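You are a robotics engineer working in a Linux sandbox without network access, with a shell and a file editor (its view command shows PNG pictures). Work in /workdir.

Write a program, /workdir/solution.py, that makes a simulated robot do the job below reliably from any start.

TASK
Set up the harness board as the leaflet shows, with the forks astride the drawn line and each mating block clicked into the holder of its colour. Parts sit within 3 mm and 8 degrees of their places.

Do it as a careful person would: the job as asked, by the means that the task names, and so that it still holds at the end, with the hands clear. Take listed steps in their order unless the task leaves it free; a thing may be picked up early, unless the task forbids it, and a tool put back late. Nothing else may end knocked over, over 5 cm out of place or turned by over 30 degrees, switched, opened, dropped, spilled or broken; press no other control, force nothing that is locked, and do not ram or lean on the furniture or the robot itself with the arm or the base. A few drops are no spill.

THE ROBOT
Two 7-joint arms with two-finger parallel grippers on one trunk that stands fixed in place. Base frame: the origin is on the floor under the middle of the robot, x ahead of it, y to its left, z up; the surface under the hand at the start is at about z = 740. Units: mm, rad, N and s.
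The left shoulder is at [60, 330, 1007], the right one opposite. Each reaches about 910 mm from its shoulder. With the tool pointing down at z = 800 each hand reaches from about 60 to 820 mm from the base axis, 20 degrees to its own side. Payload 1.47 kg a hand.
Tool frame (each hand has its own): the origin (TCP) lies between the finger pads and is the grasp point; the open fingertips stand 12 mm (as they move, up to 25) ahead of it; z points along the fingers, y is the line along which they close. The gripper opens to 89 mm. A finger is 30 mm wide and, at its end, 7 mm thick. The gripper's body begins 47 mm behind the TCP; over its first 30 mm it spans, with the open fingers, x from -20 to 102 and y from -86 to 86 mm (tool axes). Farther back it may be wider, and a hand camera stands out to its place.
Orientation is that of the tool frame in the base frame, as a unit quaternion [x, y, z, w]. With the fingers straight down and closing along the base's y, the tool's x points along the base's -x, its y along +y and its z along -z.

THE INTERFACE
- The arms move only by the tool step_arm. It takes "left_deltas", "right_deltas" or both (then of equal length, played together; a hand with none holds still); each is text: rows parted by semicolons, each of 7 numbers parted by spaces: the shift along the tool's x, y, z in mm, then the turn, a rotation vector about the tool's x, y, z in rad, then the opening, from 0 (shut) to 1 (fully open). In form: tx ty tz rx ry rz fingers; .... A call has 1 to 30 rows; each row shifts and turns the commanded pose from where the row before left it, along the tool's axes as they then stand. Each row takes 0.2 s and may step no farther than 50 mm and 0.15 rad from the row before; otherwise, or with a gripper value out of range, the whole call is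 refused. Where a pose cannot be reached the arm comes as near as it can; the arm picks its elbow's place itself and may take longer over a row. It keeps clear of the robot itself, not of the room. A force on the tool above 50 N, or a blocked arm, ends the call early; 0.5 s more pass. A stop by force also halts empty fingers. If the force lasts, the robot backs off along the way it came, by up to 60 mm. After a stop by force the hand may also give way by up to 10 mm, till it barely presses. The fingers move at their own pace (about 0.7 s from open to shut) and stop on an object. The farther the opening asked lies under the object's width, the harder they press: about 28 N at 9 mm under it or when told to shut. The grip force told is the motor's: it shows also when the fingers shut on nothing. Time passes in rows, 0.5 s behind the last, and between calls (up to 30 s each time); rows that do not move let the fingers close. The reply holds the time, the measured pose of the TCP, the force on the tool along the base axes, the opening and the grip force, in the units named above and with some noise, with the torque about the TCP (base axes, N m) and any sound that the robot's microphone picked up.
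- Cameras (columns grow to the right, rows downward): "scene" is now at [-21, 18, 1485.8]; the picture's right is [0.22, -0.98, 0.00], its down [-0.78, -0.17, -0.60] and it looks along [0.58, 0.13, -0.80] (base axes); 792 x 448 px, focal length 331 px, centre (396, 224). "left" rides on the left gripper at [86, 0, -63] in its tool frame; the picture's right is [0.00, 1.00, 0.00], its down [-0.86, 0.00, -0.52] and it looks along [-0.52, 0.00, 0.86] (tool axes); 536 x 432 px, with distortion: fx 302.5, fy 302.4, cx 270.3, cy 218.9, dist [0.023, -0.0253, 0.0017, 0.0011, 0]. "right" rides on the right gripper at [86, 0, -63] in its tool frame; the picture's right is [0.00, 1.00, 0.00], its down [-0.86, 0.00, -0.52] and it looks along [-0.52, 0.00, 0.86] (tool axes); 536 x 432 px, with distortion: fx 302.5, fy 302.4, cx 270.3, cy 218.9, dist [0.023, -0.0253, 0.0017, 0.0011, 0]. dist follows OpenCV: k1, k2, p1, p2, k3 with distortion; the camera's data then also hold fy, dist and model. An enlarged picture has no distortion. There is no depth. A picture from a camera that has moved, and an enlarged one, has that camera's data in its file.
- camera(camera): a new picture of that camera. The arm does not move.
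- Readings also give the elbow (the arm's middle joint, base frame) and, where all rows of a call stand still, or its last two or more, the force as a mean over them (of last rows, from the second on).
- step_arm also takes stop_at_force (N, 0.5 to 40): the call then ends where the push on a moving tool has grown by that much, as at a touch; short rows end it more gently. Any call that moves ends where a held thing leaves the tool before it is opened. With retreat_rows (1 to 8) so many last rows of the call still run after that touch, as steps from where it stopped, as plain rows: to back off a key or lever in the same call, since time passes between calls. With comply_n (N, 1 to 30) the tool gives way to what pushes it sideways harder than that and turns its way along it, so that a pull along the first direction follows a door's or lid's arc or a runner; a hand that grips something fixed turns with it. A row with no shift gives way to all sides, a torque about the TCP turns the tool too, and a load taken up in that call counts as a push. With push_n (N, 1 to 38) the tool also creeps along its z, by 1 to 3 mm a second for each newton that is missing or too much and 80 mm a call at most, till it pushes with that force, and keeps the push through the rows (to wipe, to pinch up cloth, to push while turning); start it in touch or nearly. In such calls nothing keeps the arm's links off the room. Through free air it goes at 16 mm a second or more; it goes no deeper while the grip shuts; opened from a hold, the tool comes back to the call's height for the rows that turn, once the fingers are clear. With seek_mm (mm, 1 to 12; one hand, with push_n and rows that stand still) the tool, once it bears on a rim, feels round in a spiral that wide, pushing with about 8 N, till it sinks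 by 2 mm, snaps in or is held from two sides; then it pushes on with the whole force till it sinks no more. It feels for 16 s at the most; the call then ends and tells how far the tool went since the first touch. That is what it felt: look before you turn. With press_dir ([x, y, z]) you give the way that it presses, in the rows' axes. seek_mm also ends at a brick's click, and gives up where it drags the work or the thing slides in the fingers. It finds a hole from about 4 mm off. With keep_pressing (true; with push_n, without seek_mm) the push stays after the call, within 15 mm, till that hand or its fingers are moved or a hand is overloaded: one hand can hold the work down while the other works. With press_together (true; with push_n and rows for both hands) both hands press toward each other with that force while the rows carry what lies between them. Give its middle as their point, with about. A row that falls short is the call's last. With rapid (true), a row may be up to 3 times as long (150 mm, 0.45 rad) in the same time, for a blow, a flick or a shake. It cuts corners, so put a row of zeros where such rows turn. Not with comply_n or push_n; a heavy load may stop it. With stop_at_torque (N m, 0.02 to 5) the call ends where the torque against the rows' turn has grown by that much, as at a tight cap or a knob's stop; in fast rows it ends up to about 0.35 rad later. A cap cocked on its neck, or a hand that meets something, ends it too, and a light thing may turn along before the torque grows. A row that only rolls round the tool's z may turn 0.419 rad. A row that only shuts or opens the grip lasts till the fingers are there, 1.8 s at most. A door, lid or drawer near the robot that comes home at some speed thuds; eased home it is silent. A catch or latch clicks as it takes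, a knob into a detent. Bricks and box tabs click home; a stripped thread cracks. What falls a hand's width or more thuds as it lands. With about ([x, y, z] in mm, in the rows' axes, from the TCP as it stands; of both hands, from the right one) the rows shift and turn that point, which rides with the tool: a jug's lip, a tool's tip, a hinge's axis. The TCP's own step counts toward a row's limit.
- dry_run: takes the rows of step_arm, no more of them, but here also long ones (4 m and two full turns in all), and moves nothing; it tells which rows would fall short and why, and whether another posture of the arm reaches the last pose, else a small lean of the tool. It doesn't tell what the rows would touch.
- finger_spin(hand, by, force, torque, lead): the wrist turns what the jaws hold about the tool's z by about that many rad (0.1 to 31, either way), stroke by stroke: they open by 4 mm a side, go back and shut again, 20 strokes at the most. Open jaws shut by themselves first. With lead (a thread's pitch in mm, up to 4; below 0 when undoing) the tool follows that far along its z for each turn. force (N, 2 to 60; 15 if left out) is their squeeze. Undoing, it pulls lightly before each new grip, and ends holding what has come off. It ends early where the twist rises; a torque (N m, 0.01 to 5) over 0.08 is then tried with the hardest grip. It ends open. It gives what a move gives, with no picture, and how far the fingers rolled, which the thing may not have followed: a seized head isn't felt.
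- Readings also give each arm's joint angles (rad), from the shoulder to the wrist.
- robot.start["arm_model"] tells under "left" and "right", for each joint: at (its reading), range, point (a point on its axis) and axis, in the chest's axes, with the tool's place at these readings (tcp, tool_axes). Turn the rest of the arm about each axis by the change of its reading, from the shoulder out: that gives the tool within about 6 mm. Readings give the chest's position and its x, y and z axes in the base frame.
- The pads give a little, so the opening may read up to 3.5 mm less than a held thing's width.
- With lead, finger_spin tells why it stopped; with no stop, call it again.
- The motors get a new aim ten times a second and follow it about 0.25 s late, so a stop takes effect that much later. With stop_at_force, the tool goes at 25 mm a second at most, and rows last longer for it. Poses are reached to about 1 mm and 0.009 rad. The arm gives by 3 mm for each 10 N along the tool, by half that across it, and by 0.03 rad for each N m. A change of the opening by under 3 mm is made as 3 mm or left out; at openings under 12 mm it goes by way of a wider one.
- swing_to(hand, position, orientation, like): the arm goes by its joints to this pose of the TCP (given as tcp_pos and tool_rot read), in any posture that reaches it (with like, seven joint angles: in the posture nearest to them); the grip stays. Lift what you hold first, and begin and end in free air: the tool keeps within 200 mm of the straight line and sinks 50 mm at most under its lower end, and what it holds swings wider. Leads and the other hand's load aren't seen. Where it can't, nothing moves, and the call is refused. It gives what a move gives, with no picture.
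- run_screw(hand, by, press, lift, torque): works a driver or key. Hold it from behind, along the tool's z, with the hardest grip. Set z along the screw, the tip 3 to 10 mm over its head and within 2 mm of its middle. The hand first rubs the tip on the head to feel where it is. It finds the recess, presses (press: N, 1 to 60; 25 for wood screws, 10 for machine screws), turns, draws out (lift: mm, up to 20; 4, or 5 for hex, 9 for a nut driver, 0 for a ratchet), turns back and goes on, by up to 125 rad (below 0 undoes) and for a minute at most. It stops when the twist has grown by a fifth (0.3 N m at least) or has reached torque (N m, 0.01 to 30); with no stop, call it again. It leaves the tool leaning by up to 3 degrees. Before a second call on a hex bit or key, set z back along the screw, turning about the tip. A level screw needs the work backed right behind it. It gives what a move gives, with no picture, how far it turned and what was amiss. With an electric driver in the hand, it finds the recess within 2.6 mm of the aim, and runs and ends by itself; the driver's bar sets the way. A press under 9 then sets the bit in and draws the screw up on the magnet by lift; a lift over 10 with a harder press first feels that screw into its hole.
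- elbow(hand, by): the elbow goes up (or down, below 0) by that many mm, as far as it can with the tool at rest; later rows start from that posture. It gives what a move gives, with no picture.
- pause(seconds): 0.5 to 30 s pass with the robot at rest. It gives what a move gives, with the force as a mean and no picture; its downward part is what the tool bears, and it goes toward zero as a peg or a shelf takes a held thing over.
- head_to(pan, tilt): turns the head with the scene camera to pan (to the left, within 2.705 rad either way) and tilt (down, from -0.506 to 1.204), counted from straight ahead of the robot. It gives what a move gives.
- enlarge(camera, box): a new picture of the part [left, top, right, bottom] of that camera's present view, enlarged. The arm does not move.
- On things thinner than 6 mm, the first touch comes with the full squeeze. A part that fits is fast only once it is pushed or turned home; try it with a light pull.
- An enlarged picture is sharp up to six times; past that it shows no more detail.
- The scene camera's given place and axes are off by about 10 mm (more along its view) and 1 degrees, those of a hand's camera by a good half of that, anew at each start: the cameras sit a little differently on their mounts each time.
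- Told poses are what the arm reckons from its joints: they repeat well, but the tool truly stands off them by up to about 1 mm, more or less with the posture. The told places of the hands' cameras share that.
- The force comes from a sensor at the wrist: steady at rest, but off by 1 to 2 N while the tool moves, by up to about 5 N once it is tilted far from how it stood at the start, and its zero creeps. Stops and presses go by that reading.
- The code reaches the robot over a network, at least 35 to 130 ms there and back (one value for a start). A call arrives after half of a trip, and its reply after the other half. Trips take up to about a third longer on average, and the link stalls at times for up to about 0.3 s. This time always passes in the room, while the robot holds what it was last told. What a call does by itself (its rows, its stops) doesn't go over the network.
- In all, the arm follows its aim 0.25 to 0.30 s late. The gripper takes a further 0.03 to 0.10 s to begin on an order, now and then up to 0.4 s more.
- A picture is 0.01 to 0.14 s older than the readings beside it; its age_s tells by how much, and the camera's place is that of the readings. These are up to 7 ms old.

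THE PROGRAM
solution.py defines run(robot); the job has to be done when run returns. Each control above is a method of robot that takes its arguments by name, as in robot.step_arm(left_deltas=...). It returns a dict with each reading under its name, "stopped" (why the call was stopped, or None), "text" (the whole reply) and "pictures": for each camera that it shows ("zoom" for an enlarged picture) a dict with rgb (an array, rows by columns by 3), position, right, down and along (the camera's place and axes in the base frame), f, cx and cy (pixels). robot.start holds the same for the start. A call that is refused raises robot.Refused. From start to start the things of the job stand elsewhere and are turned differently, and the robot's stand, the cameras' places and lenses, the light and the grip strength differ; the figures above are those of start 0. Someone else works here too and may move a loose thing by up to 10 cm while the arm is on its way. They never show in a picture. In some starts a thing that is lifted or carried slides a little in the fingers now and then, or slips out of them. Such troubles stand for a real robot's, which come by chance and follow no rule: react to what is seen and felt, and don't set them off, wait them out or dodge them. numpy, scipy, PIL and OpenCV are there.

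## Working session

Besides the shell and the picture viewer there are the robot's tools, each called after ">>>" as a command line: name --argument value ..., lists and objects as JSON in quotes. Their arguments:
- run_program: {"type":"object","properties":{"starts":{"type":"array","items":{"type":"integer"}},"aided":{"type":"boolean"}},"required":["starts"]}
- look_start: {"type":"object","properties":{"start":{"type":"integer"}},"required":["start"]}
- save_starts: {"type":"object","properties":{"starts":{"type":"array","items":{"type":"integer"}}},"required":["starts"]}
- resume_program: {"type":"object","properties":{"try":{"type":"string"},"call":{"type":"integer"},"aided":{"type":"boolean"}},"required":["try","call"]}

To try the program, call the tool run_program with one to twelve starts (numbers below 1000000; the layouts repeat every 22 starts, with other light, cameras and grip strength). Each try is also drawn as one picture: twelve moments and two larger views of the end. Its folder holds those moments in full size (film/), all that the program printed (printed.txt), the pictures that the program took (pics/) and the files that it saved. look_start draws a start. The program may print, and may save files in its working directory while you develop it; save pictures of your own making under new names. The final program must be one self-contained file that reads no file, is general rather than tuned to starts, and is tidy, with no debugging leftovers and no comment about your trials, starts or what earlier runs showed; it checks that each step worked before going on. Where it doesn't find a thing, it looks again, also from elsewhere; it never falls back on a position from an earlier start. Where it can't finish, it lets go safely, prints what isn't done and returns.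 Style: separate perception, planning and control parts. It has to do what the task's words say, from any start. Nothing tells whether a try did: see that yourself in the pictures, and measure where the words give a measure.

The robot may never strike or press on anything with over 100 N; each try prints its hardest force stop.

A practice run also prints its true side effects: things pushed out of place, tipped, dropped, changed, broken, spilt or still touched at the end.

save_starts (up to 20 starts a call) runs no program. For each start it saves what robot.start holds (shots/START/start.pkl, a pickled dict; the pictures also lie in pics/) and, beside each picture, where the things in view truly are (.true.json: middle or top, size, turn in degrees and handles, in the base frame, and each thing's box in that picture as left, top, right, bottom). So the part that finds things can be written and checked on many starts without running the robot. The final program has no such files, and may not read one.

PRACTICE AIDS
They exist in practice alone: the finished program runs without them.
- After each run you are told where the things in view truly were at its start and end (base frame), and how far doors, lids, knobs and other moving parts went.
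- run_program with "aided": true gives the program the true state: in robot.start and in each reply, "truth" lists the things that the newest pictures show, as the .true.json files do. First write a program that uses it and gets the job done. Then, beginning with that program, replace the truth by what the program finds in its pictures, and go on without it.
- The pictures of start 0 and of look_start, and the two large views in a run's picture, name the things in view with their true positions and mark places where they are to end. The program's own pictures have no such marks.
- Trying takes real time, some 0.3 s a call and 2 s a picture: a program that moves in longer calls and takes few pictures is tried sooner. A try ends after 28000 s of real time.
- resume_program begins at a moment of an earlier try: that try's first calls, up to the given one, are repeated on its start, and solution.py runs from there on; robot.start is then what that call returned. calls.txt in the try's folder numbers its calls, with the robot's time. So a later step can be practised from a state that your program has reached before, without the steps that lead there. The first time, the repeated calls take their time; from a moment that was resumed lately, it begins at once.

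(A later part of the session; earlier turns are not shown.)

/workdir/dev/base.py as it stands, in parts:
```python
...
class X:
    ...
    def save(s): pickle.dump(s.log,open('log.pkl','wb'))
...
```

>>> run_program --starts '[200,201,202,203,204,205,206,207,208,209,210]' --aided false

```text
start 200: the program ran to its end; ended at 854 s after 468 calls; force stops 0; side effects: none; picture: runs/032_start200/film.png
truly, at the start (base frame, mm): harness board middle [604.0, 75.0, 750.0], turned -92.0 degrees; wire fork middle [373.0, 393.0, 771.0], turned -3.0 degrees; wire fork middle [438.0, 100.0, 771.0], turned 101.0 degrees; wire fork middle [738.0, 332.0, 771.0], turned 168.0 degrees; wire fork middle [356.0, 214.0, 771.0], turned -30.0 degrees; wire fork middle [692.0, 269.0, 771.0], turned 62.0 degrees; corner post middle [636.0, 417.0, 770.0], turned 102.0 degrees; corner post middle [744.0, 229.0, 770.0], turned -25.0 degrees; corner post middle [448.0, 175.0, 770.0], turned 137.0 degrees; corner post middle [520.0, 455.0, 770.0], turned -120.0 degrees; green holder middle [765.0, -187.0, 758.0], turned -43.0 degrees; red holder middle [425.0, -47.0, 755.0], turned -114.0 degrees; blue holder middle [372.0, 59.0, 755.0], turned -18.0 degrees; green mating block middle [304.0, -56.0, 749.0], turned 129.0 degrees; red mating block middle [431.0, -122.0, 749.0], turned 39.0 degrees; blue mating block middle [690.0, -276.0, 749.0], turned -100.0 degrees
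truly, at the end (base frame, mm): harness board middle [603.0, 75.0, 750.0], turned -92.0 degrees; wire fork middle [606.0, 155.0, 777.0], turned 178.0 degrees; wire fork middle [641.0, -6.0, 777.0], turned 179.0 degrees; wire fork middle [562.0, 36.0, 777.0], turned 88.0 degrees; wire fork middle [603.0, 75.0, 777.0], turned 178.0 degrees; wire fork middle [644.0, 114.0, 777.0], turned -92.0 degrees; corner post middle [685.0, 113.0, 776.0], turned 175.0 degrees; corner post middle [605.0, 115.0, 776.0], turned 88.0 degrees; corner post middle [602.0, 35.0, 776.0], turned 89.0 degrees; corner post middle [687.0, 193.0, 776.0], turned 176.0 degrees; green holder middle [522.0, 18.0, 761.0], turned -91.0 degrees; red holder middle [587.0, 196.0, 761.0], turned 178.0 degrees; blue holder middle [660.0, -47.0, 761.0], turned 178.0 degrees; green mating block middle [522.0, 18.0, 780.0], turned 89.0 degrees; red mating block middle [587.0, 196.0, 780.0], turned -2.0 degrees; blue mating block middle [660.0, -47.0, 780.0], turned 179.0 degrees
The board is set up.

start 201: the program ran to its end; ended at 938 s after 538 calls; force stops 0; side effects: none; picture: runs/032_start201/film.png
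truly, at the start (base frame, mm): harness board middle [587.0, -60.0, 750.0], turned -90.0 degrees; wire fork middle [412.0, 32.0, 771.0], turned -5.0 degrees; wire fork middle [309.0, -55.0, 771.0], turned 127.0 degrees; wire fork middle [417.0, -76.0, 771.0], turned -176.0 degrees; wire fork middle [730.0, -98.0, 771.0], turned 103.0 degrees; wire fork middle [673.0, 283.0, 771.0], turned -89.0 degrees; corner post middle [354.0, 171.0, 770.0], turned -116.0 degrees; corner post middle [611.0, 246.0, 770.0], turned 40.0 degrees; corner post middle [513.0, 270.0, 770.0], turned -76.0 degrees; corner post middle [743.0, 54.0, 770.0], turned -158.0 degrees; green holder middle [784.0, -335.0, 755.0], turned -67.0 degrees; red holder middle [516.0, -385.0, 753.0], turned -176.0 degrees; blue holder middle [362.0, -360.0, 753.0], turned 128.0 degrees; green mating block middle [727.0, -168.0, 749.0], turned 28.0 degrees; red mating block middle [598.0, -408.0, 749.0], turned 33.0 degrees; blue mating block middle [401.0, -132.0, 749.0], turned -48.0 degrees
truly, at the end (base frame, mm): harness board middle [587.0, -60.0, 750.0], turned -90.0 degrees; wire fork middle [587.0, 20.0, 777.0], turned 0.0 degrees; wire fork middle [587.0, -60.0, 777.0], turned 0.0 degrees; wire fork middle [627.0, -140.0, 777.0], turned 180.0 degrees; wire fork middle [547.0, -100.0, 777.0], turned 90.0 degrees; wire fork middle [627.0, -20.0, 777.0], turned -90.0 degrees; corner post middle [667.0, -20.0, 776.0], turned -90.0 degrees; corner post middle [587.0, -20.0, 776.0], turned -87.0 degrees; corner post middle [667.0, 60.0, 776.0], turned 91.0 degrees; corner post middle [587.0, -100.0, 776.0], turned 90.0 degrees; green holder middle [507.0, -120.0, 761.0], turned -90.0 degrees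; red holder middle [567.0, 60.0, 761.0], turned 0.0 degrees; blue holder middle [647.0, -180.0, 761.0], turned 0.0 degrees; green mating block middle [507.0, -120.0, 780.0], turned 90.0 degrees; red mating block middle [567.0, 60.0, 780.0], turned -1.0 degrees; blue mating block middle [647.0, -180.0, 780.0], turned 179.0 degrees
The board is set up.

start 202: the program ran to its end; ended at 870 s after 500 calls; force stops 0; side effects: none; picture: runs/032_start202/film.png
truly, at the start (base frame, mm): harness board middle [488.0, 67.0, 750.0], turned -1.0 degrees; wire fork middle [557.0, 205.0, 771.0], turned -131.0 degrees; wire fork middle [376.0, 248.0, 771.0], turned -87.0 degrees; wire fork middle [688.0, 378.0, 771.0], turned -178.0 degrees; wire fork middle [720.0, 210.0, 771.0], turned 10.0 degrees; wire fork middle [729.0, 325.0, 771.0], turned -177.0 degrees; corner post middle [508.0, 387.0, 770.0], turned -64.0 degrees; corner post middle [814.0, 314.0, 770.0], turned -164.0 degrees; corner post middle [636.0, 365.0, 770.0], turned -48.0 degrees; corner post middle [439.0, 264.0, 770.0], turned 46.0 degrees; green holder middle [434.0, -223.0, 755.0], turned -95.0 degrees; red holder middle [457.0, -91.0, 755.0], turned 123.0 degrees; blue holder middle [556.0, -315.0, 755.0], turned 110.0 degrees; green mating block middle [704.0, -314.0, 749.0], turned -119.0 degrees; red mating block middle [711.0, -84.0, 749.0], turned -134.0 degrees; blue mating block middle [641.0, -280.0, 749.0], turned -177.0 degrees
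truly, at the end (base frame, mm): harness board middle [489.0, 67.0, 750.0], turned -1.0 degrees; wire fork middle [528.0, 25.0, 777.0], turned -1.0 degrees; wire fork middle [569.0, 105.0, 777.0], turned 89.0 degrees; wire fork middle [489.0, 67.0, 777.0], turned 88.0 degrees; wire fork middle [409.0, 68.0, 777.0], turned 88.0 degrees; wire fork middle [450.0, 108.0, 777.0], turned -1.0 degrees; corner post middle [529.0, 65.0, 776.0], turned 87.0 degrees; corner post middle [371.0, 149.0, 776.0], turned -1.0 degrees; corner post middle [451.0, 148.0, 776.0], turned -2.0 degrees; corner post middle [449.0, 67.0, 776.0], turned 0.0 degrees; green holder middle [547.0, -15.0, 761.0], turned -1.0 degrees; red holder middle [368.0, 50.0, 761.0], turned 89.0 degrees; blue holder middle [610.0, 124.0, 761.0], turned 89.0 degrees; green mating block middle [547.0, -15.0, 780.0], turned 179.0 degrees; red mating block middle [368.0, 50.0, 780.0], turned 89.0 degrees; blue mating block middle [610.0, 124.0, 780.0], turned -91.0 degrees
The board is set up.

start 203: the program ran to its end; ended at 957 s after 569 calls; force stops 0; side effects: none; picture: runs/032_start203/film.png
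truly, at the start (base frame, mm): harness board middle [579.0, 117.0, 750.0], turned -91.0 degrees; wire fork middle [499.0, 454.0, 771.0], turned 104.0 degrees; wire fork middle [379.0, 336.0, 771.0], turned 32.0 degrees; wire fork middle [741.0, 344.0, 771.0], turned 153.0 degrees; wire fork middle [435.0, 294.0, 771.0], turned -62.0 degrees; wire fork middle [372.0, 64.0, 771.0], turned -25.0 degrees; corner post middle [646.0, 425.0, 770.0], turned -62.0 degrees; corner post middle [424.0, 188.0, 770.0], turned 86.0 degrees; corner post middle [404.0, 439.0, 770.0], turned -34.0 degrees; corner post middle [724.0, 132.0, 770.0], turned -43.0 degrees; green holder middle [482.0, -336.0, 755.0], turned -94.0 degrees; red holder middle [692.0, -297.0, 755.0], turned -127.0 degrees; blue holder middle [799.0, -175.0, 755.0], turned -2.0 degrees; green mating block middle [720.0, 43.0, 749.0], turned -150.0 degrees; red mating block middle [304.0, 27.0, 749.0], turned -131.0 degrees; blue mating block middle [686.0, -224.0, 749.0], turned -43.0 degrees
truly, at the end (base frame, mm): harness board middle [579.0, 117.0, 750.0], turned -91.0 degrees; wire fork middle [620.0, 156.0, 777.0], turned 89.0 degrees; wire fork middle [581.0, 197.0, 777.0], turned 179.0 degrees; wire fork middle [538.0, 77.0, 777.0], turned 88.0 degrees; wire fork middle [579.0, 117.0, 777.0], turned -1.0 degrees; wire fork middle [617.0, 36.0, 777.0], turned -2.0 degrees; corner post middle [662.0, 235.0, 776.0], turned -90.0 degrees; corner post middle [660.0, 155.0, 776.0], turned 89.0 degrees; corner post middle [578.0, 77.0, 776.0], turned -89.0 degrees; corner post middle [580.0, 156.0, 776.0], turned 88.0 degrees; green holder middle [498.0, 59.0, 761.0], turned -91.0 degrees; red holder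 middle [562.0, 237.0, 761.0], turned -1.0 degrees; blue holder middle [637.0, -5.0, 761.0], turned -1.0 degrees; green mating block middle [498.0, 59.0, 780.0], turned 89.0 degrees; red mating block middle [562.0, 237.0, 780.0], turned 178.0 degrees; blue mating block middle [637.0, -5.0, 780.0], turned 179.0 degrees
Setback: the fingers missed a holder.
The board is set up.

start 204: the program ran to its end; ended at 957 s after 564 calls; force stops 0; side effects: none; picture: runs/032_start204/film.png
truly, at the start (base frame, mm): harness board middle [687.0, 90.0, 750.0], turned -90.0 degrees; wire fork middle [822.0, 264.0, 771.0], turned 16.0 degrees; wire fork middle [624.0, 432.0, 771.0], turned 54.0 degrees; wire fork middle [769.0, 416.0, 771.0], turned -144.0 degrees; wire fork middle [427.0, 226.0, 771.0], turned -132.0 degrees; wire fork middle [723.0, 433.0, 771.0], turned 73.0 degrees; corner post middle [540.0, 261.0, 770.0], turned -125.0 degrees; corner post middle [494.0, 147.0, 770.0], turned 136.0 degrees; corner post middle [842.0, 319.0, 770.0], turned 54.0 degrees; corner post middle [493.0, 311.0, 770.0], turned -107.0 degrees; green holder middle [451.0, 34.0, 755.0], turned 81.0 degrees; red holder middle [487.0, -169.0, 755.0], turned 83.0 degrees; blue holder middle [591.0, -245.0, 755.0], turned -142.0 degrees; green mating block middle [833.0, 47.0, 749.0], turned -119.0 degrees; red mating block middle [832.0, -260.0, 749.0], turned 105.0 degrees; blue mating block middle [503.0, -27.0, 749.0], turned 25.0 degrees
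truly, at the end (base frame, mm): harness board middle [687.0, 90.0, 750.0], turned -90.0 degrees; wire fork middle [687.0, 170.0, 777.0], turned 0.0 degrees; wire fork middle [727.0, 130.0, 777.0], turned -90.0 degrees; wire fork middle [647.0, 50.0, 777.0], turned -90.0 degrees; wire fork middle [727.0, 10.0, 777.0], turned 0.0 degrees; wire fork middle [687.0, 90.0, 777.0], turned 180.0 degrees; corner post middle [687.0, 50.0, 776.0], turned -92.0 degrees; corner post middle [767.0, 130.0, 776.0], turned -89.0 degrees; corner post middle [687.0, 130.0, 776.0], turned 1.0 degrees; corner post middle [767.0, 210.0, 776.0], turned 89.0 degrees; green holder middle [607.0, 30.0, 761.0], turned 90.0 degrees; red holder middle [667.0, 210.0, 761.0], turned 0.0 degrees; blue holder middle [746.0, -30.0, 761.0], turned 180.0 degrees; green mating block middle [607.0, 30.0, 780.0], turned 90.0 degrees; red mating block middle [667.0, 210.0, 780.0], turned 0.0 degrees; blue mating block middle [746.0, -30.0, 780.0], turned 180.0 degrees
Setback: the fingers missed a block.
The board is set up.

start 205: the program ran to its end; ended at 958 s after 520 calls; force stops 0; side effects: none; picture: runs/032_start205/film.png
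truly, at the start (base frame, mm): harness board middle [509.0, 74.0, 750.0], turned 1.0 degrees; wire fork middle [517.0, 231.0, 771.0], turned 14.0 degrees; wire fork middle [404.0, 343.0, 771.0], turned -159.0 degrees; wire fork middle [578.0, 448.0, 771.0], turned -105.0 degrees; wire fork middle [620.0, 408.0, 771.0], turned 138.0 degrees; wire fork middle [688.0, 214.0, 771.0], turned -43.0 degrees; corner post middle [744.0, 79.0, 770.0], turned 136.0 degrees; corner post middle [392.0, 240.0, 770.0], turned 111.0 degrees; corner post middle [378.0, 295.0, 770.0], turned 141.0 degrees; corner post middle [743.0, 194.0, 770.0], turned -165.0 degrees; green holder middle [411.0, -80.0, 755.0], turned 5.0 degrees; red holder middle [539.0, -345.0, 755.0], turned -46.0 degrees; blue holder middle [640.0, -219.0, 755.0], turned 27.0 degrees; green mating block middle [607.0, -299.0, 749.0], turned -59.0 degrees; red mating block middle [744.0, 22.0, 749.0], turned -135.0 degrees; blue mating block middle [319.0, -28.0, 749.0], turned 54.0 degrees
truly, at the end (base frame, mm): harness board middle [509.0, 74.0, 750.0], turned 1.0 degrees; wire fork middle [588.0, 117.0, 777.0], turned -89.0 degrees; wire fork middle [429.0, 72.0, 777.0], turned -89.0 degrees; wire fork middle [509.0, 74.0, 777.0], turned -89.0 degrees; wire fork middle [468.0, 113.0, 777.0], turned 1.0 degrees; wire fork middle [550.0, 36.0, 777.0], turned -178.0 degrees; corner post middle [469.0, 74.0, 776.0], turned 1.0 degrees; corner post middle [549.0, 75.0, 776.0], turned 178.0 degrees; corner post middle [387.0, 152.0, 776.0], turned -89.0 degrees; corner post middle [467.0, 153.0, 776.0], turned 2.0 degrees; green holder middle [571.0, -4.0, 761.0], turned -178.0 degrees; red holder middle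 [389.0, 52.0, 761.0], turned -89.0 degrees; blue holder middle [627.0, 137.0, 761.0], turned -89.0 degrees; green mating block middle [571.0, -4.0, 780.0], turned -178.0 degrees; red mating block middle [389.0, 52.0, 780.0], turned 92.0 degrees; blue mating block middle [627.0, 137.0, 780.0], turned -89.0 degrees
The board is set up.

start 206: the program ran to its end; ended at 1292 s after 722 calls; force stops 0; side effects: none; picture: runs/032_start206/film.png
truly, at the start (base frame, mm): harness board middle [587.0, -60.0, 750.0], turned -90.0 degrees; wire fork middle [750.0, 91.0, 771.0], turned -14.0 degrees; wire fork middle [413.0, 189.0, 771.0], turned -32.0 degrees; wire fork middle [735.0, 225.0, 771.0], turned 68.0 degrees; wire fork middle [583.0, 335.0, 752.0], turned -92.0 degrees; wire fork middle [750.0, 48.0, 771.0], turned -78.0 degrees; corner post middle [562.0, 277.0, 750.0], turned 61.0 degrees; corner post middle [433.0, 8.0, 770.0], turned -96.0 degrees; corner post middle [374.0, 40.0, 770.0], turned 139.0 degrees; corner post middle [402.0, 230.0, 770.0], turned 178.0 degrees; green holder middle [535.0, -396.0, 755.0], turned -167.0 degrees; red holder middle [730.0, -82.0, 755.0], turned -127.0 degrees; blue holder middle [404.0, -108.0, 755.0], turned -131.0 degrees; green mating block middle [774.0, -330.0, 749.0], turned -148.0 degrees; red mating block middle [746.0, -178.0, 749.0], turned 12.0 degrees; blue mating block middle [428.0, -419.0, 749.0], turned 125.0 degrees
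truly, at the end (base frame, mm): harness board middle [587.0, -60.0, 750.0], turned -90.0 degrees; wire fork middle [587.0, -60.0, 777.0], turned 0.0 degrees; wire fork middle [627.0, -20.0, 777.0], turned -90.0 degrees; wire fork middle [587.0, 20.0, 777.0], turned -180.0 degrees; wire fork middle [547.0, -100.0, 777.0], turned 90.0 degrees; wire fork middle [627.0, -140.0, 777.0], turned -180.0 degrees; corner post middle [587.0, -100.0, 776.0], turned -179.0 degrees; corner post middle [667.0, 60.0, 776.0], turned -90.0 degrees; corner post middle [667.0, -20.0, 776.0], turned -91.0 degrees; corner post middle [587.0, -20.0, 776.0], turned -90.0 degrees; green holder middle [507.0, -120.0, 761.0], turned 90.0 degrees; red holder middle [567.0, 60.0, 761.0], turned 0.0 degrees; blue holder middle [648.0, -179.0, 761.0], turned 0.0 degrees; green mating block middle [507.0, -120.0, 780.0], turned 90.0 degrees; red mating block middle [567.0, 60.0, 780.0], turned 0.0 degrees; blue mating block middle [648.0, -179.0, 780.0], turned 0.0 degrees
Setback: the left hand met something.
Setback: the right hand was stopped as it rose.
The board is set up.

start 207: the program ran to its end; ended at 941 s after 506 calls; force stops 0; side effects: none; picture: runs/032_start207/film.png
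truly, at the start (base frame, mm): harness board middle [593.0, 7.0, 750.0], turned -89.0 degrees; wire fork middle [408.0, 145.0, 771.0], turned 159.0 degrees; wire fork middle [659.0, 344.0, 771.0], turned -74.0 degrees; wire fork middle [357.0, 113.0, 771.0], turned 150.0 degrees; wire fork middle [411.0, 24.0, 771.0], turned -63.0 degrees; wire fork middle [559.0, 327.0, 771.0], turned 48.0 degrees; corner post middle [439.0, -79.0, 770.0], turned 100.0 degrees; corner post middle [790.0, 242.0, 770.0], turned -89.0 degrees; corner post middle [714.0, 325.0, 770.0], turned -96.0 degrees; corner post middle [734.0, 91.0, 770.0], turned 10.0 degrees; green holder middle [411.0, -198.0, 755.0], turned 167.0 degrees; red holder middle [544.0, -354.0, 755.0], turned 102.0 degrees; blue holder middle [617.0, -369.0, 755.0], turned -9.0 degrees; green mating block middle [770.0, -340.0, 749.0], turned -125.0 degrees; red mating block middle [734.0, 6.0, 749.0], turned 80.0 degrees; blue mating block middle [446.0, -134.0, 749.0], turned -114.0 degrees
truly, at the end (base frame, mm): harness board middle [594.0, 7.0, 750.0], turned -89.0 degrees; wire fork middle [592.0, 87.0, 777.0], turned -179.0 degrees; wire fork middle [633.0, 48.0, 777.0], turned -89.0 degrees; wire fork middle [555.0, -34.0, 777.0], turned 91.0 degrees; wire fork middle [635.0, -72.0, 777.0], turned 1.0 degrees; wire fork middle [594.0, 7.0, 777.0], turned 0.0 degrees; corner post middle [673.0, 49.0, 776.0], turned -88.0 degrees; corner post middle [593.0, 47.0, 776.0], turned 180.0 degrees; corner post middle [671.0, 129.0, 776.0], turned 4.0 degrees; corner post middle [595.0, -33.0, 776.0], turned 4.0 degrees; green holder middle [515.0, -55.0, 761.0], turned 91.0 degrees; red holder middle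 [571.0, 126.0, 761.0], turned 1.0 degrees; blue holder middle [657.0, -112.0, 761.0], turned -178.0 degrees; green mating block middle [515.0, -55.0, 780.0], turned -89.0 degrees; red mating block middle [571.0, 126.0, 780.0], turned 1.0 degrees; blue mating block middle [657.0, -112.0, 780.0], turned 2.0 degrees
The board is set up.

start 208: the program ran to its end; ended at 1111 s after 637 calls; force stops 0; side effects: none; picture: runs/032_start208/film.png
truly, at the start (base frame, mm): harness board middle [637.0, 40.0, 750.0], turned -90.0 degrees; wire fork middle [766.0, 352.0, 771.0], turned 79.0 degrees; wire fork middle [482.0, 277.0, 771.0], turned 164.0 degrees; wire fork middle [475.0, 123.0, 771.0], turned 16.0 degrees; wire fork middle [662.0, 375.0, 771.0], turned -154.0 degrees; wire fork middle [390.0, 344.0, 771.0], turned 109.0 degrees; corner post middle [577.0, 359.0, 770.0], turned 111.0 degrees; corner post middle [771.0, 189.0, 770.0], turned -50.0 degrees; corner post middle [779.0, 98.0, 770.0], turned -103.0 degrees; corner post middle [720.0, 403.0, 770.0], turned 27.0 degrees; green holder middle [778.0, -186.0, 755.0], turned 128.0 degrees; red holder middle [432.0, -189.0, 755.0], turned 72.0 degrees; blue holder middle [516.0, -347.0, 755.0], turned -100.0 degrees; green mating block middle [505.0, -275.0, 749.0], turned 18.0 degrees; red mating block middle [692.0, -281.0, 749.0], turned 30.0 degrees; blue mating block middle [588.0, -305.0, 749.0], turned -177.0 degrees
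truly, at the end (base frame, mm): harness board middle [637.0, 40.0, 750.0], turned -90.0 degrees; wire fork middle [637.0, 120.0, 777.0], turned 0.0 degrees; wire fork middle [637.0, 40.0, 777.0], turned 1.0 degrees; wire fork middle [677.0, -40.0, 777.0], turned 180.0 degrees; wire fork middle [677.0, 80.0, 777.0], turned -89.0 degrees; wire fork middle [597.0, 0.0, 777.0], turned -90.0 degrees; corner post middle [717.0, 80.0, 776.0], turned -91.0 degrees; corner post middle [637.0, 0.0, 776.0], turned -90.0 degrees; corner post middle [637.0, 80.0, 776.0], turned -89.0 degrees; corner post middle [717.0, 161.0, 776.0], turned 180.0 degrees; green holder middle [557.0, -20.0, 761.0], turned 90.0 degrees; red holder middle [617.0, 160.0, 761.0], turned 0.0 degrees; blue holder middle [697.0, -79.0, 761.0], turned 180.0 degrees; green mating block middle [557.0, -20.0, 780.0], turned 90.0 degrees; red mating block middle [617.0, 160.0, 780.0], turned 0.0 degrees; blue mating block middle [697.0, -79.0, 780.0], turned 0.0 degrees
Setback: no grasp suits a holder.
Setback: the fingers missed a block.
The board is set up.

start 209: the program ran to its end; ended at 976 s after 537 calls; force stops 0; side effects: none; picture: runs/032_start209/film.png
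truly, at the start (base frame, mm): harness board middle [428.0, -43.0, 750.0], turned 3.0 degrees; wire fork middle [567.0, 283.0, 771.0], turned -40.0 degrees; wire fork middle [612.0, -71.0, 771.0], turned 53.0 degrees; wire fork middle [884.0, 144.0, 771.0], turned 60.0 degrees; wire fork middle [665.0, -18.0, 771.0], turned 24.0 degrees; wire fork middle [764.0, 126.0, 771.0], turned 21.0 degrees; corner post middle [470.0, 158.0, 770.0], turned -15.0 degrees; corner post middle [660.0, 26.0, 770.0], turned -123.0 degrees; corner post middle [741.0, 292.0, 770.0], turned 28.0 degrees; corner post middle [652.0, 298.0, 770.0], turned 108.0 degrees; green holder middle [758.0, -82.0, 755.0], turned -85.0 degrees; red holder middle [752.0, -173.0, 755.0], turned 71.0 degrees; blue holder middle [526.0, -205.0, 755.0], turned -21.0 degrees; green mating block middle [670.0, -128.0, 749.0], turned 120.0 degrees; red mating block middle [507.0, -393.0, 749.0], turned 150.0 degrees; blue mating block middle [417.0, -199.0, 749.0], turned -123.0 degrees
truly, at the end (base frame, mm): harness board middle [428.0, -43.0, 750.0], turned 3.0 degrees; wire fork middle [506.0, 1.0, 777.0], turned -87.0 degrees; wire fork middle [470.0, -80.0, 777.0], turned 3.0 degrees; wire fork middle [348.0, -47.0, 777.0], turned 94.0 degrees; wire fork middle [428.0, -42.0, 777.0], turned 94.0 degrees; wire fork middle [386.0, -5.0, 777.0], turned 4.0 degrees; corner post middle [468.0, -41.0, 776.0], turned -175.0 degrees; corner post middle [304.0, 30.0, 776.0], turned 4.0 degrees; corner post middle [388.0, -45.0, 776.0], turned 94.0 degrees; corner post middle [384.0, 35.0, 776.0], turned -88.0 degrees; green holder middle [493.0, -119.0, 761.0], turned 3.0 degrees; red holder middle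 [310.0, -69.0, 761.0], turned -87.0 degrees; blue holder middle [545.0, 24.0, 761.0], turned -87.0 degrees; green mating block middle [493.0, -119.0, 780.0], turned -176.0 degrees; red mating block middle [310.0, -69.0, 780.0], turned -87.0 degrees; blue mating block middle [545.0, 24.0, 780.0], turned -86.0 degrees
The board is set up.

start 210: the program ran to its end; ended at 827 s after 476 calls; force stops 0; side effects: none; picture: runs/032_start210/film.png
truly, at the start (base frame, mm): harness board middle [637.0, 40.0, 750.0], turned -90.0 degrees; wire fork middle [787.0, 380.0, 771.0], turned -166.0 degrees; wire fork middle [787.0, 336.0, 771.0], turned -33.0 degrees; wire fork middle [554.0, 376.0, 771.0], turned -118.0 degrees; wire fork middle [487.0, 121.0, 771.0], turned 146.0 degrees; wire fork middle [775.0, 171.0, 771.0], turned -174.0 degrees; corner post middle [774.0, 260.0, 770.0], turned 166.0 degrees; corner post middle [416.0, 307.0, 770.0], turned 159.0 degrees; corner post middle [613.0, 366.0, 770.0], turned 68.0 degrees; corner post middle [748.0, 217.0, 770.0], turned -75.0 degrees; green holder middle [557.0, -330.0, 755.0], turned 94.0 degrees; red holder middle [665.0, -188.0, 761.0], turned -83.0 degrees; blue holder middle [388.0, -127.0, 755.0], turned -178.0 degrees; green mating block middle [716.0, -343.0, 749.0], turned 108.0 degrees; red mating block middle [483.0, -189.0, 749.0], turned -112.0 degrees; blue mating block middle [662.0, -297.0, 749.0], turned 149.0 degrees
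truly, at the end (base frame, mm): harness board middle [637.0, 40.0, 750.0], turned -90.0 degrees; wire fork middle [637.0, 120.0, 777.0], turned -180.0 degrees; wire fork middle [637.0, 40.0, 777.0], turned 180.0 degrees; wire fork middle [677.0, 80.0, 777.0], turned 90.0 degrees; wire fork middle [677.0, -40.0, 777.0], turned -180.0 degrees; wire fork middle [597.0, 0.0, 777.0], turned -90.0 degrees; corner post middle [637.0, 80.0, 776.0], turned 92.0 degrees; corner post middle [717.0, 80.0, 776.0], turned -90.0 degrees; corner post middle [717.0, 160.0, 776.0], turned -90.0 degrees; corner post middle [637.0, 0.0, 776.0], turned 88.0 degrees; green holder middle [557.0, -20.0, 761.0], turned -90.0 degrees; red holder middle [617.0, 160.0, 761.0], turned 0.0 degrees; blue holder middle [697.0, -80.0, 761.0], turned 0.0 degrees; green mating block middle [557.0, -20.0, 780.0], turned 90.0 degrees; red mating block middle [617.0, 160.0, 780.0], turned 0.0 degrees; blue mating block middle [697.0, -80.0, 780.0], turned 0.0 degrees
The board is set up.
```

```bash
cd /workdir && ls runs/032_start206 | head -20; cat runs/032_start206/printed.txt; wc -l runs/032_start206/calls.txt; grep -n -i "stop\|left the\|thud" runs/032_start206/calls.txt | cut -c1-260 | head -40
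```

```text
calls.txt
film
film.png
pics
printed.txt
solution.py
Setback: the left hand met something.
Setback: the right hand was stopped as it rose.
The board is set up.
720 runs/032_start206/calls.txt
```

View /workdir/runs/032_start206/film.png

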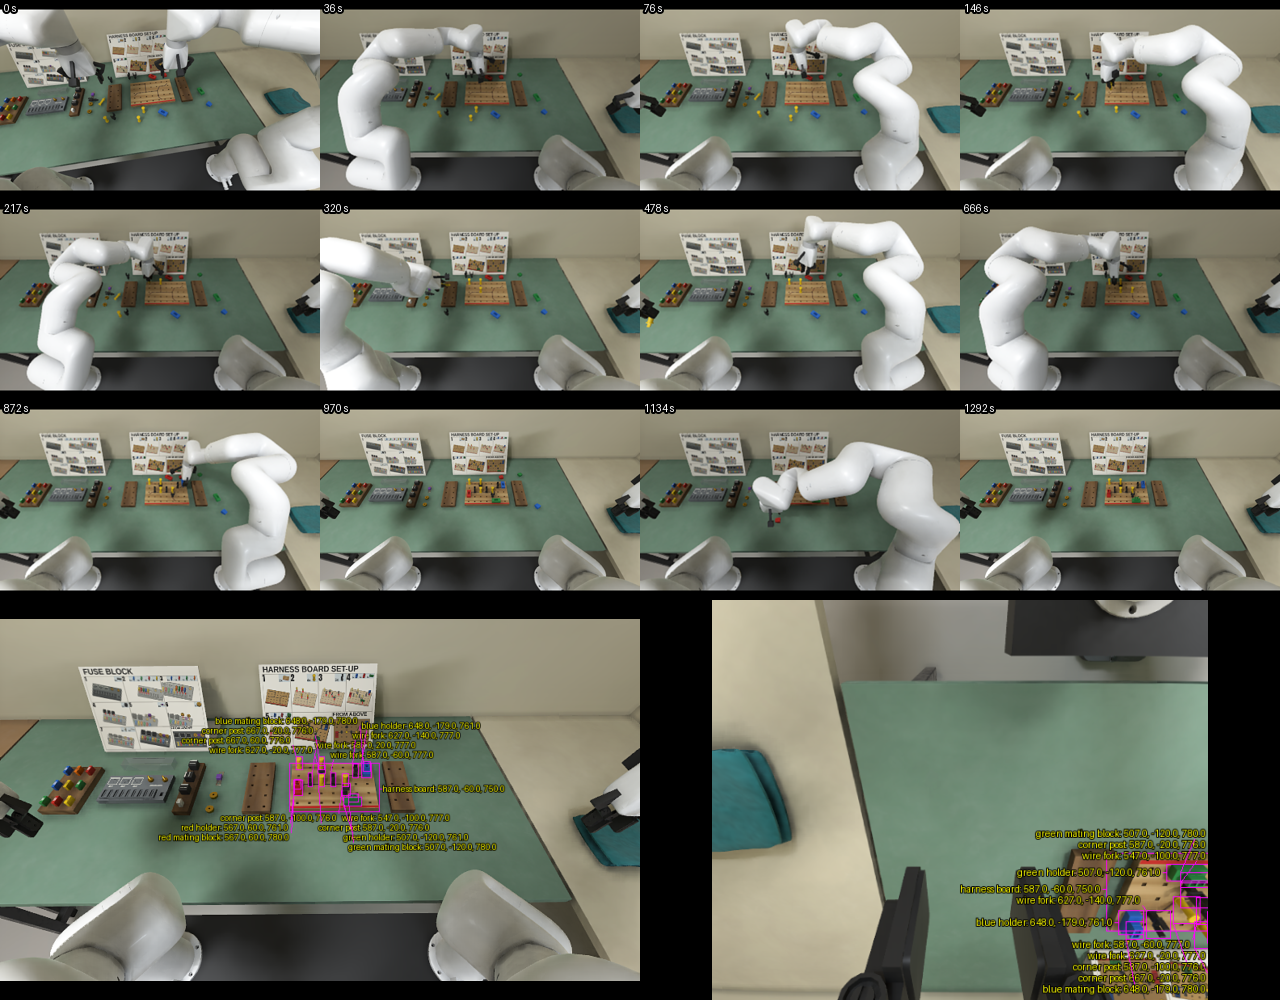

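```bash
cd /workdir && sed -n 1,6p runs/032_start206/calls.txt | cut -c1-220; echo ...; grep -n "head_to" runs/032_start206/calls.txt | cut -c1-200; ls runs/032_start206/pics | wc -l; ls runs/032_start206/pics | head -8
```

```text
1 3.8 s swing_to
2 7.4 s swing_to
3 10.0 s swing_to
4 12.6 s swing_to
5 15.2 s swing_to
6 16.3 s head_to
...
6:6 16.3 s head_to
202:202 428.4 s head_to
525:525 969.9 s head_to
432
000_left.json
000_left.png
000_right.json
000_right.png
000_scene.json
000_scene.png
009_scene.json
009_scene.png
```

```bash
cd /workdir && sed -n 176,203p runs/032_start206/calls.txt | paste -sd' ' ; echo; sed -n 505,526p runs/032_start206/calls.txt | paste -sd' '; echo; ls runs/032_start206/pics/*.png | xargs -n1 basename | paste -sd' '
```

```text
176 368.7 s step_arm 177 371.8 s step_arm 178 374.9 s step_arm 179 376.3 s step_arm 180 376.4 s enlarge 181 380.2 s step_arm 182 383.3 s step_arm 183 386.4 s step_arm 184 387.6 s step_arm 185 387.6 s enlarge 186 392.3 s step_arm 187 395.1 s step_arm 188 398.2 s step_arm 189 399.4 s step_arm 190 399.4 s enlarge 191 404.2 s step_arm 192 407.1 s step_arm 193 410.1 s step_arm 194 411.3 s step_arm 195 411.3 s enlarge 196 416.4 s step_arm 197 418.4 s step_arm 198 420.8 s swing_to 199 423.1 s swing_to 200 425.2 s swing_to 201 427.3 s swing_to 202 428.4 s head_to 203 428.4 s camera

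505 938.3 s step_arm 506 938.4 s enlarge 507 939.8 s step_arm 508 944.8 s step_arm 509 945.8 s step_arm 510 947.4 s step_arm 511 947.5 s enlarge 512 949.7 s step_arm 513 953.1 s swing_to 514 953.2 s camera 515 953.3 s enlarge 516 955.3 s step_arm 517 956.1 s step_arm 518 960.2 s step_arm 519 961.2 s step_arm 520 962.4 s step_arm 521 964.3 s step_arm 522 965.4 s step_arm 523 967.2 s swing_to 524 968.9 s swing_to 525 969.9 s head_to 526 970.0 s camera

000_left.png 000_right.png 000_scene.png 009_scene.png 010_zoom.png 011_zoom.png 013_left.png 015_left.png 018_left.png 022_left.png 024_left.png 028_left.png 030_left.png 033_left.png 035_left.png 037_left.png 040_left.png 045_right.png 047_right.png 049_right.png 053_right.png 057_right.png 061_right.png 063_right.png 065_right.png 068_right.png 070_right.png 072_right.png 082_right.png 083_zoom.png 091_zoom.png 095_right.png 096_zoom.png 099_zoom.png 105_zoom.png 115_left.png 116_zoom.png 123_zoom.png 126_left.png 127_zoom.png 129_zoom.png 135_zoom.png 145_right.png 146_zoom.png 153_zoom.png 156_right.png 157_zoom.png 159_zoom.png 165_zoom.png 173_left.png 174_zoom.png 181_zoom.png 186_left.png 187_zoom.png 189_zoom.png 195_zoom.png 200_zoom.png 206_zoom.png 212_zoom.png 217_zoom.png 223_zoom.png 228_zoom.png 237_scene.png 238_zoom.png 239_zoom.png 241_left.png 243_left.png 245_left.png 249_left.png 251_left.png 254_left.png 257_left.png 259_left.png 261_left.png 264_left.png 266_left.png 270_right.png 272_right.png 274_right.png 278_right.png 281_right.png 284_right.png 286_right.png 288_right.png 290_right.png 293_right.png 295_right.png 302_left.png 303_zoom.png 313_left.png 314_zoom.png 321_zoom.png 326_left.png 327_zoom.png 329_zoom.png 334_zoom.png 343_right.png 344_zoom.png 351_zoom.png 353_right.png 354_zoom.png 356_zoom.png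 362_zoom.png 369_left.png 370_zoom.png 377_zoom.png 381_left.png 382_zoom.png 384_zoom.png 389_zoom.png 392_left.png 393_zoom.png 400_zoom.png 408_left.png 409_zoom.png 411_zoom.png 416_zoom.png 424_right.png 425_zoom.png 433_zoom.png 435_right.png 436_zoom.png 438_zoom.png 443_zoom.png 449_left.png 450_zoom.png 458_zoom.png 460_left.png 461_zoom.png 470_left.png 471_zoom.png 478_zoom.png 482_left.png 483_zoom.png 485_zoom.png 490_zoom.png 497_right.png 498_zoom.png 505_zoom.png 508_right.png 509_zoom.png 512_zoom.png 517_zoom.png 520_right.png 521_zoom.png 528_zoom.png 530_right.png 531_zoom.png 533_zoom.png 538_zoom.png 543_right.png 544_zoom.png 551_zoom.png 553_right.png 554_zoom.png 556_zoom.png 561_zoom.png 564_right.png 565_zoom.png 577_scene.png 578_zoom.png 579_zoom.png 581_left.png 583_left.png 585_left.png 588_left.png 590_left.png 593_left.png 595_left.png 597_left.png 599_left.png 602_left.png 604_left.png 608_right.png 610_right.png 612_right.png 615_right.png 619_right.png 622_right.png 624_right.png 626_right.png 628_right.png 631_right.png 633_right.png 639_right.png 640_zoom.png 647_zoom.png 652_right.png 653_zoom.png 655_zoom.png 665_right.png 666_zoom.png 673_zoom.png 677_right.png 678_zoom.png 691_left.png 692_zoom.png 699_zoom.png 702_left.png 703_zoom.png 705_zoom.png 717_right.png 718_zoom.png 726_zoom.png 729_right.png 730_zoom.png 739_right.png 740_zoom.png 747_zoom.png 750_right.png 751_zoom.png 753_zoom.png 765_right.png 768_right.png 771_right.png 773_right.png
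```

```bash
cd /workdir && python - <<'E'
from PIL import Image, ImageDraw
names="173_left 174_zoom 181_zoom 186_left 187_zoom 189_zoom 195_zoom 200_zoom 206_zoom 212_zoom 217_zoom 223_zoom 228_zoom 553_right 554_zoom 556_zoom 561_zoom 564_right 565_zoom 579_zoom".split()
W,H=360,290
m=Image.new('RGB',(W*5,H*4))
for i,n in enumerate(names):
    im=Image.open(f'runs/032_start206/pics/{n}.png').convert('RGB').resize((W,H),Image.LANCZOS)
    ImageDraw.Draw(im).text((4,4),n,fill=(255,255,0))
    m.paste(im,(i%5*W,i//5*H))
m.save('dev/a.png')
E
```

```text
(no output)
```

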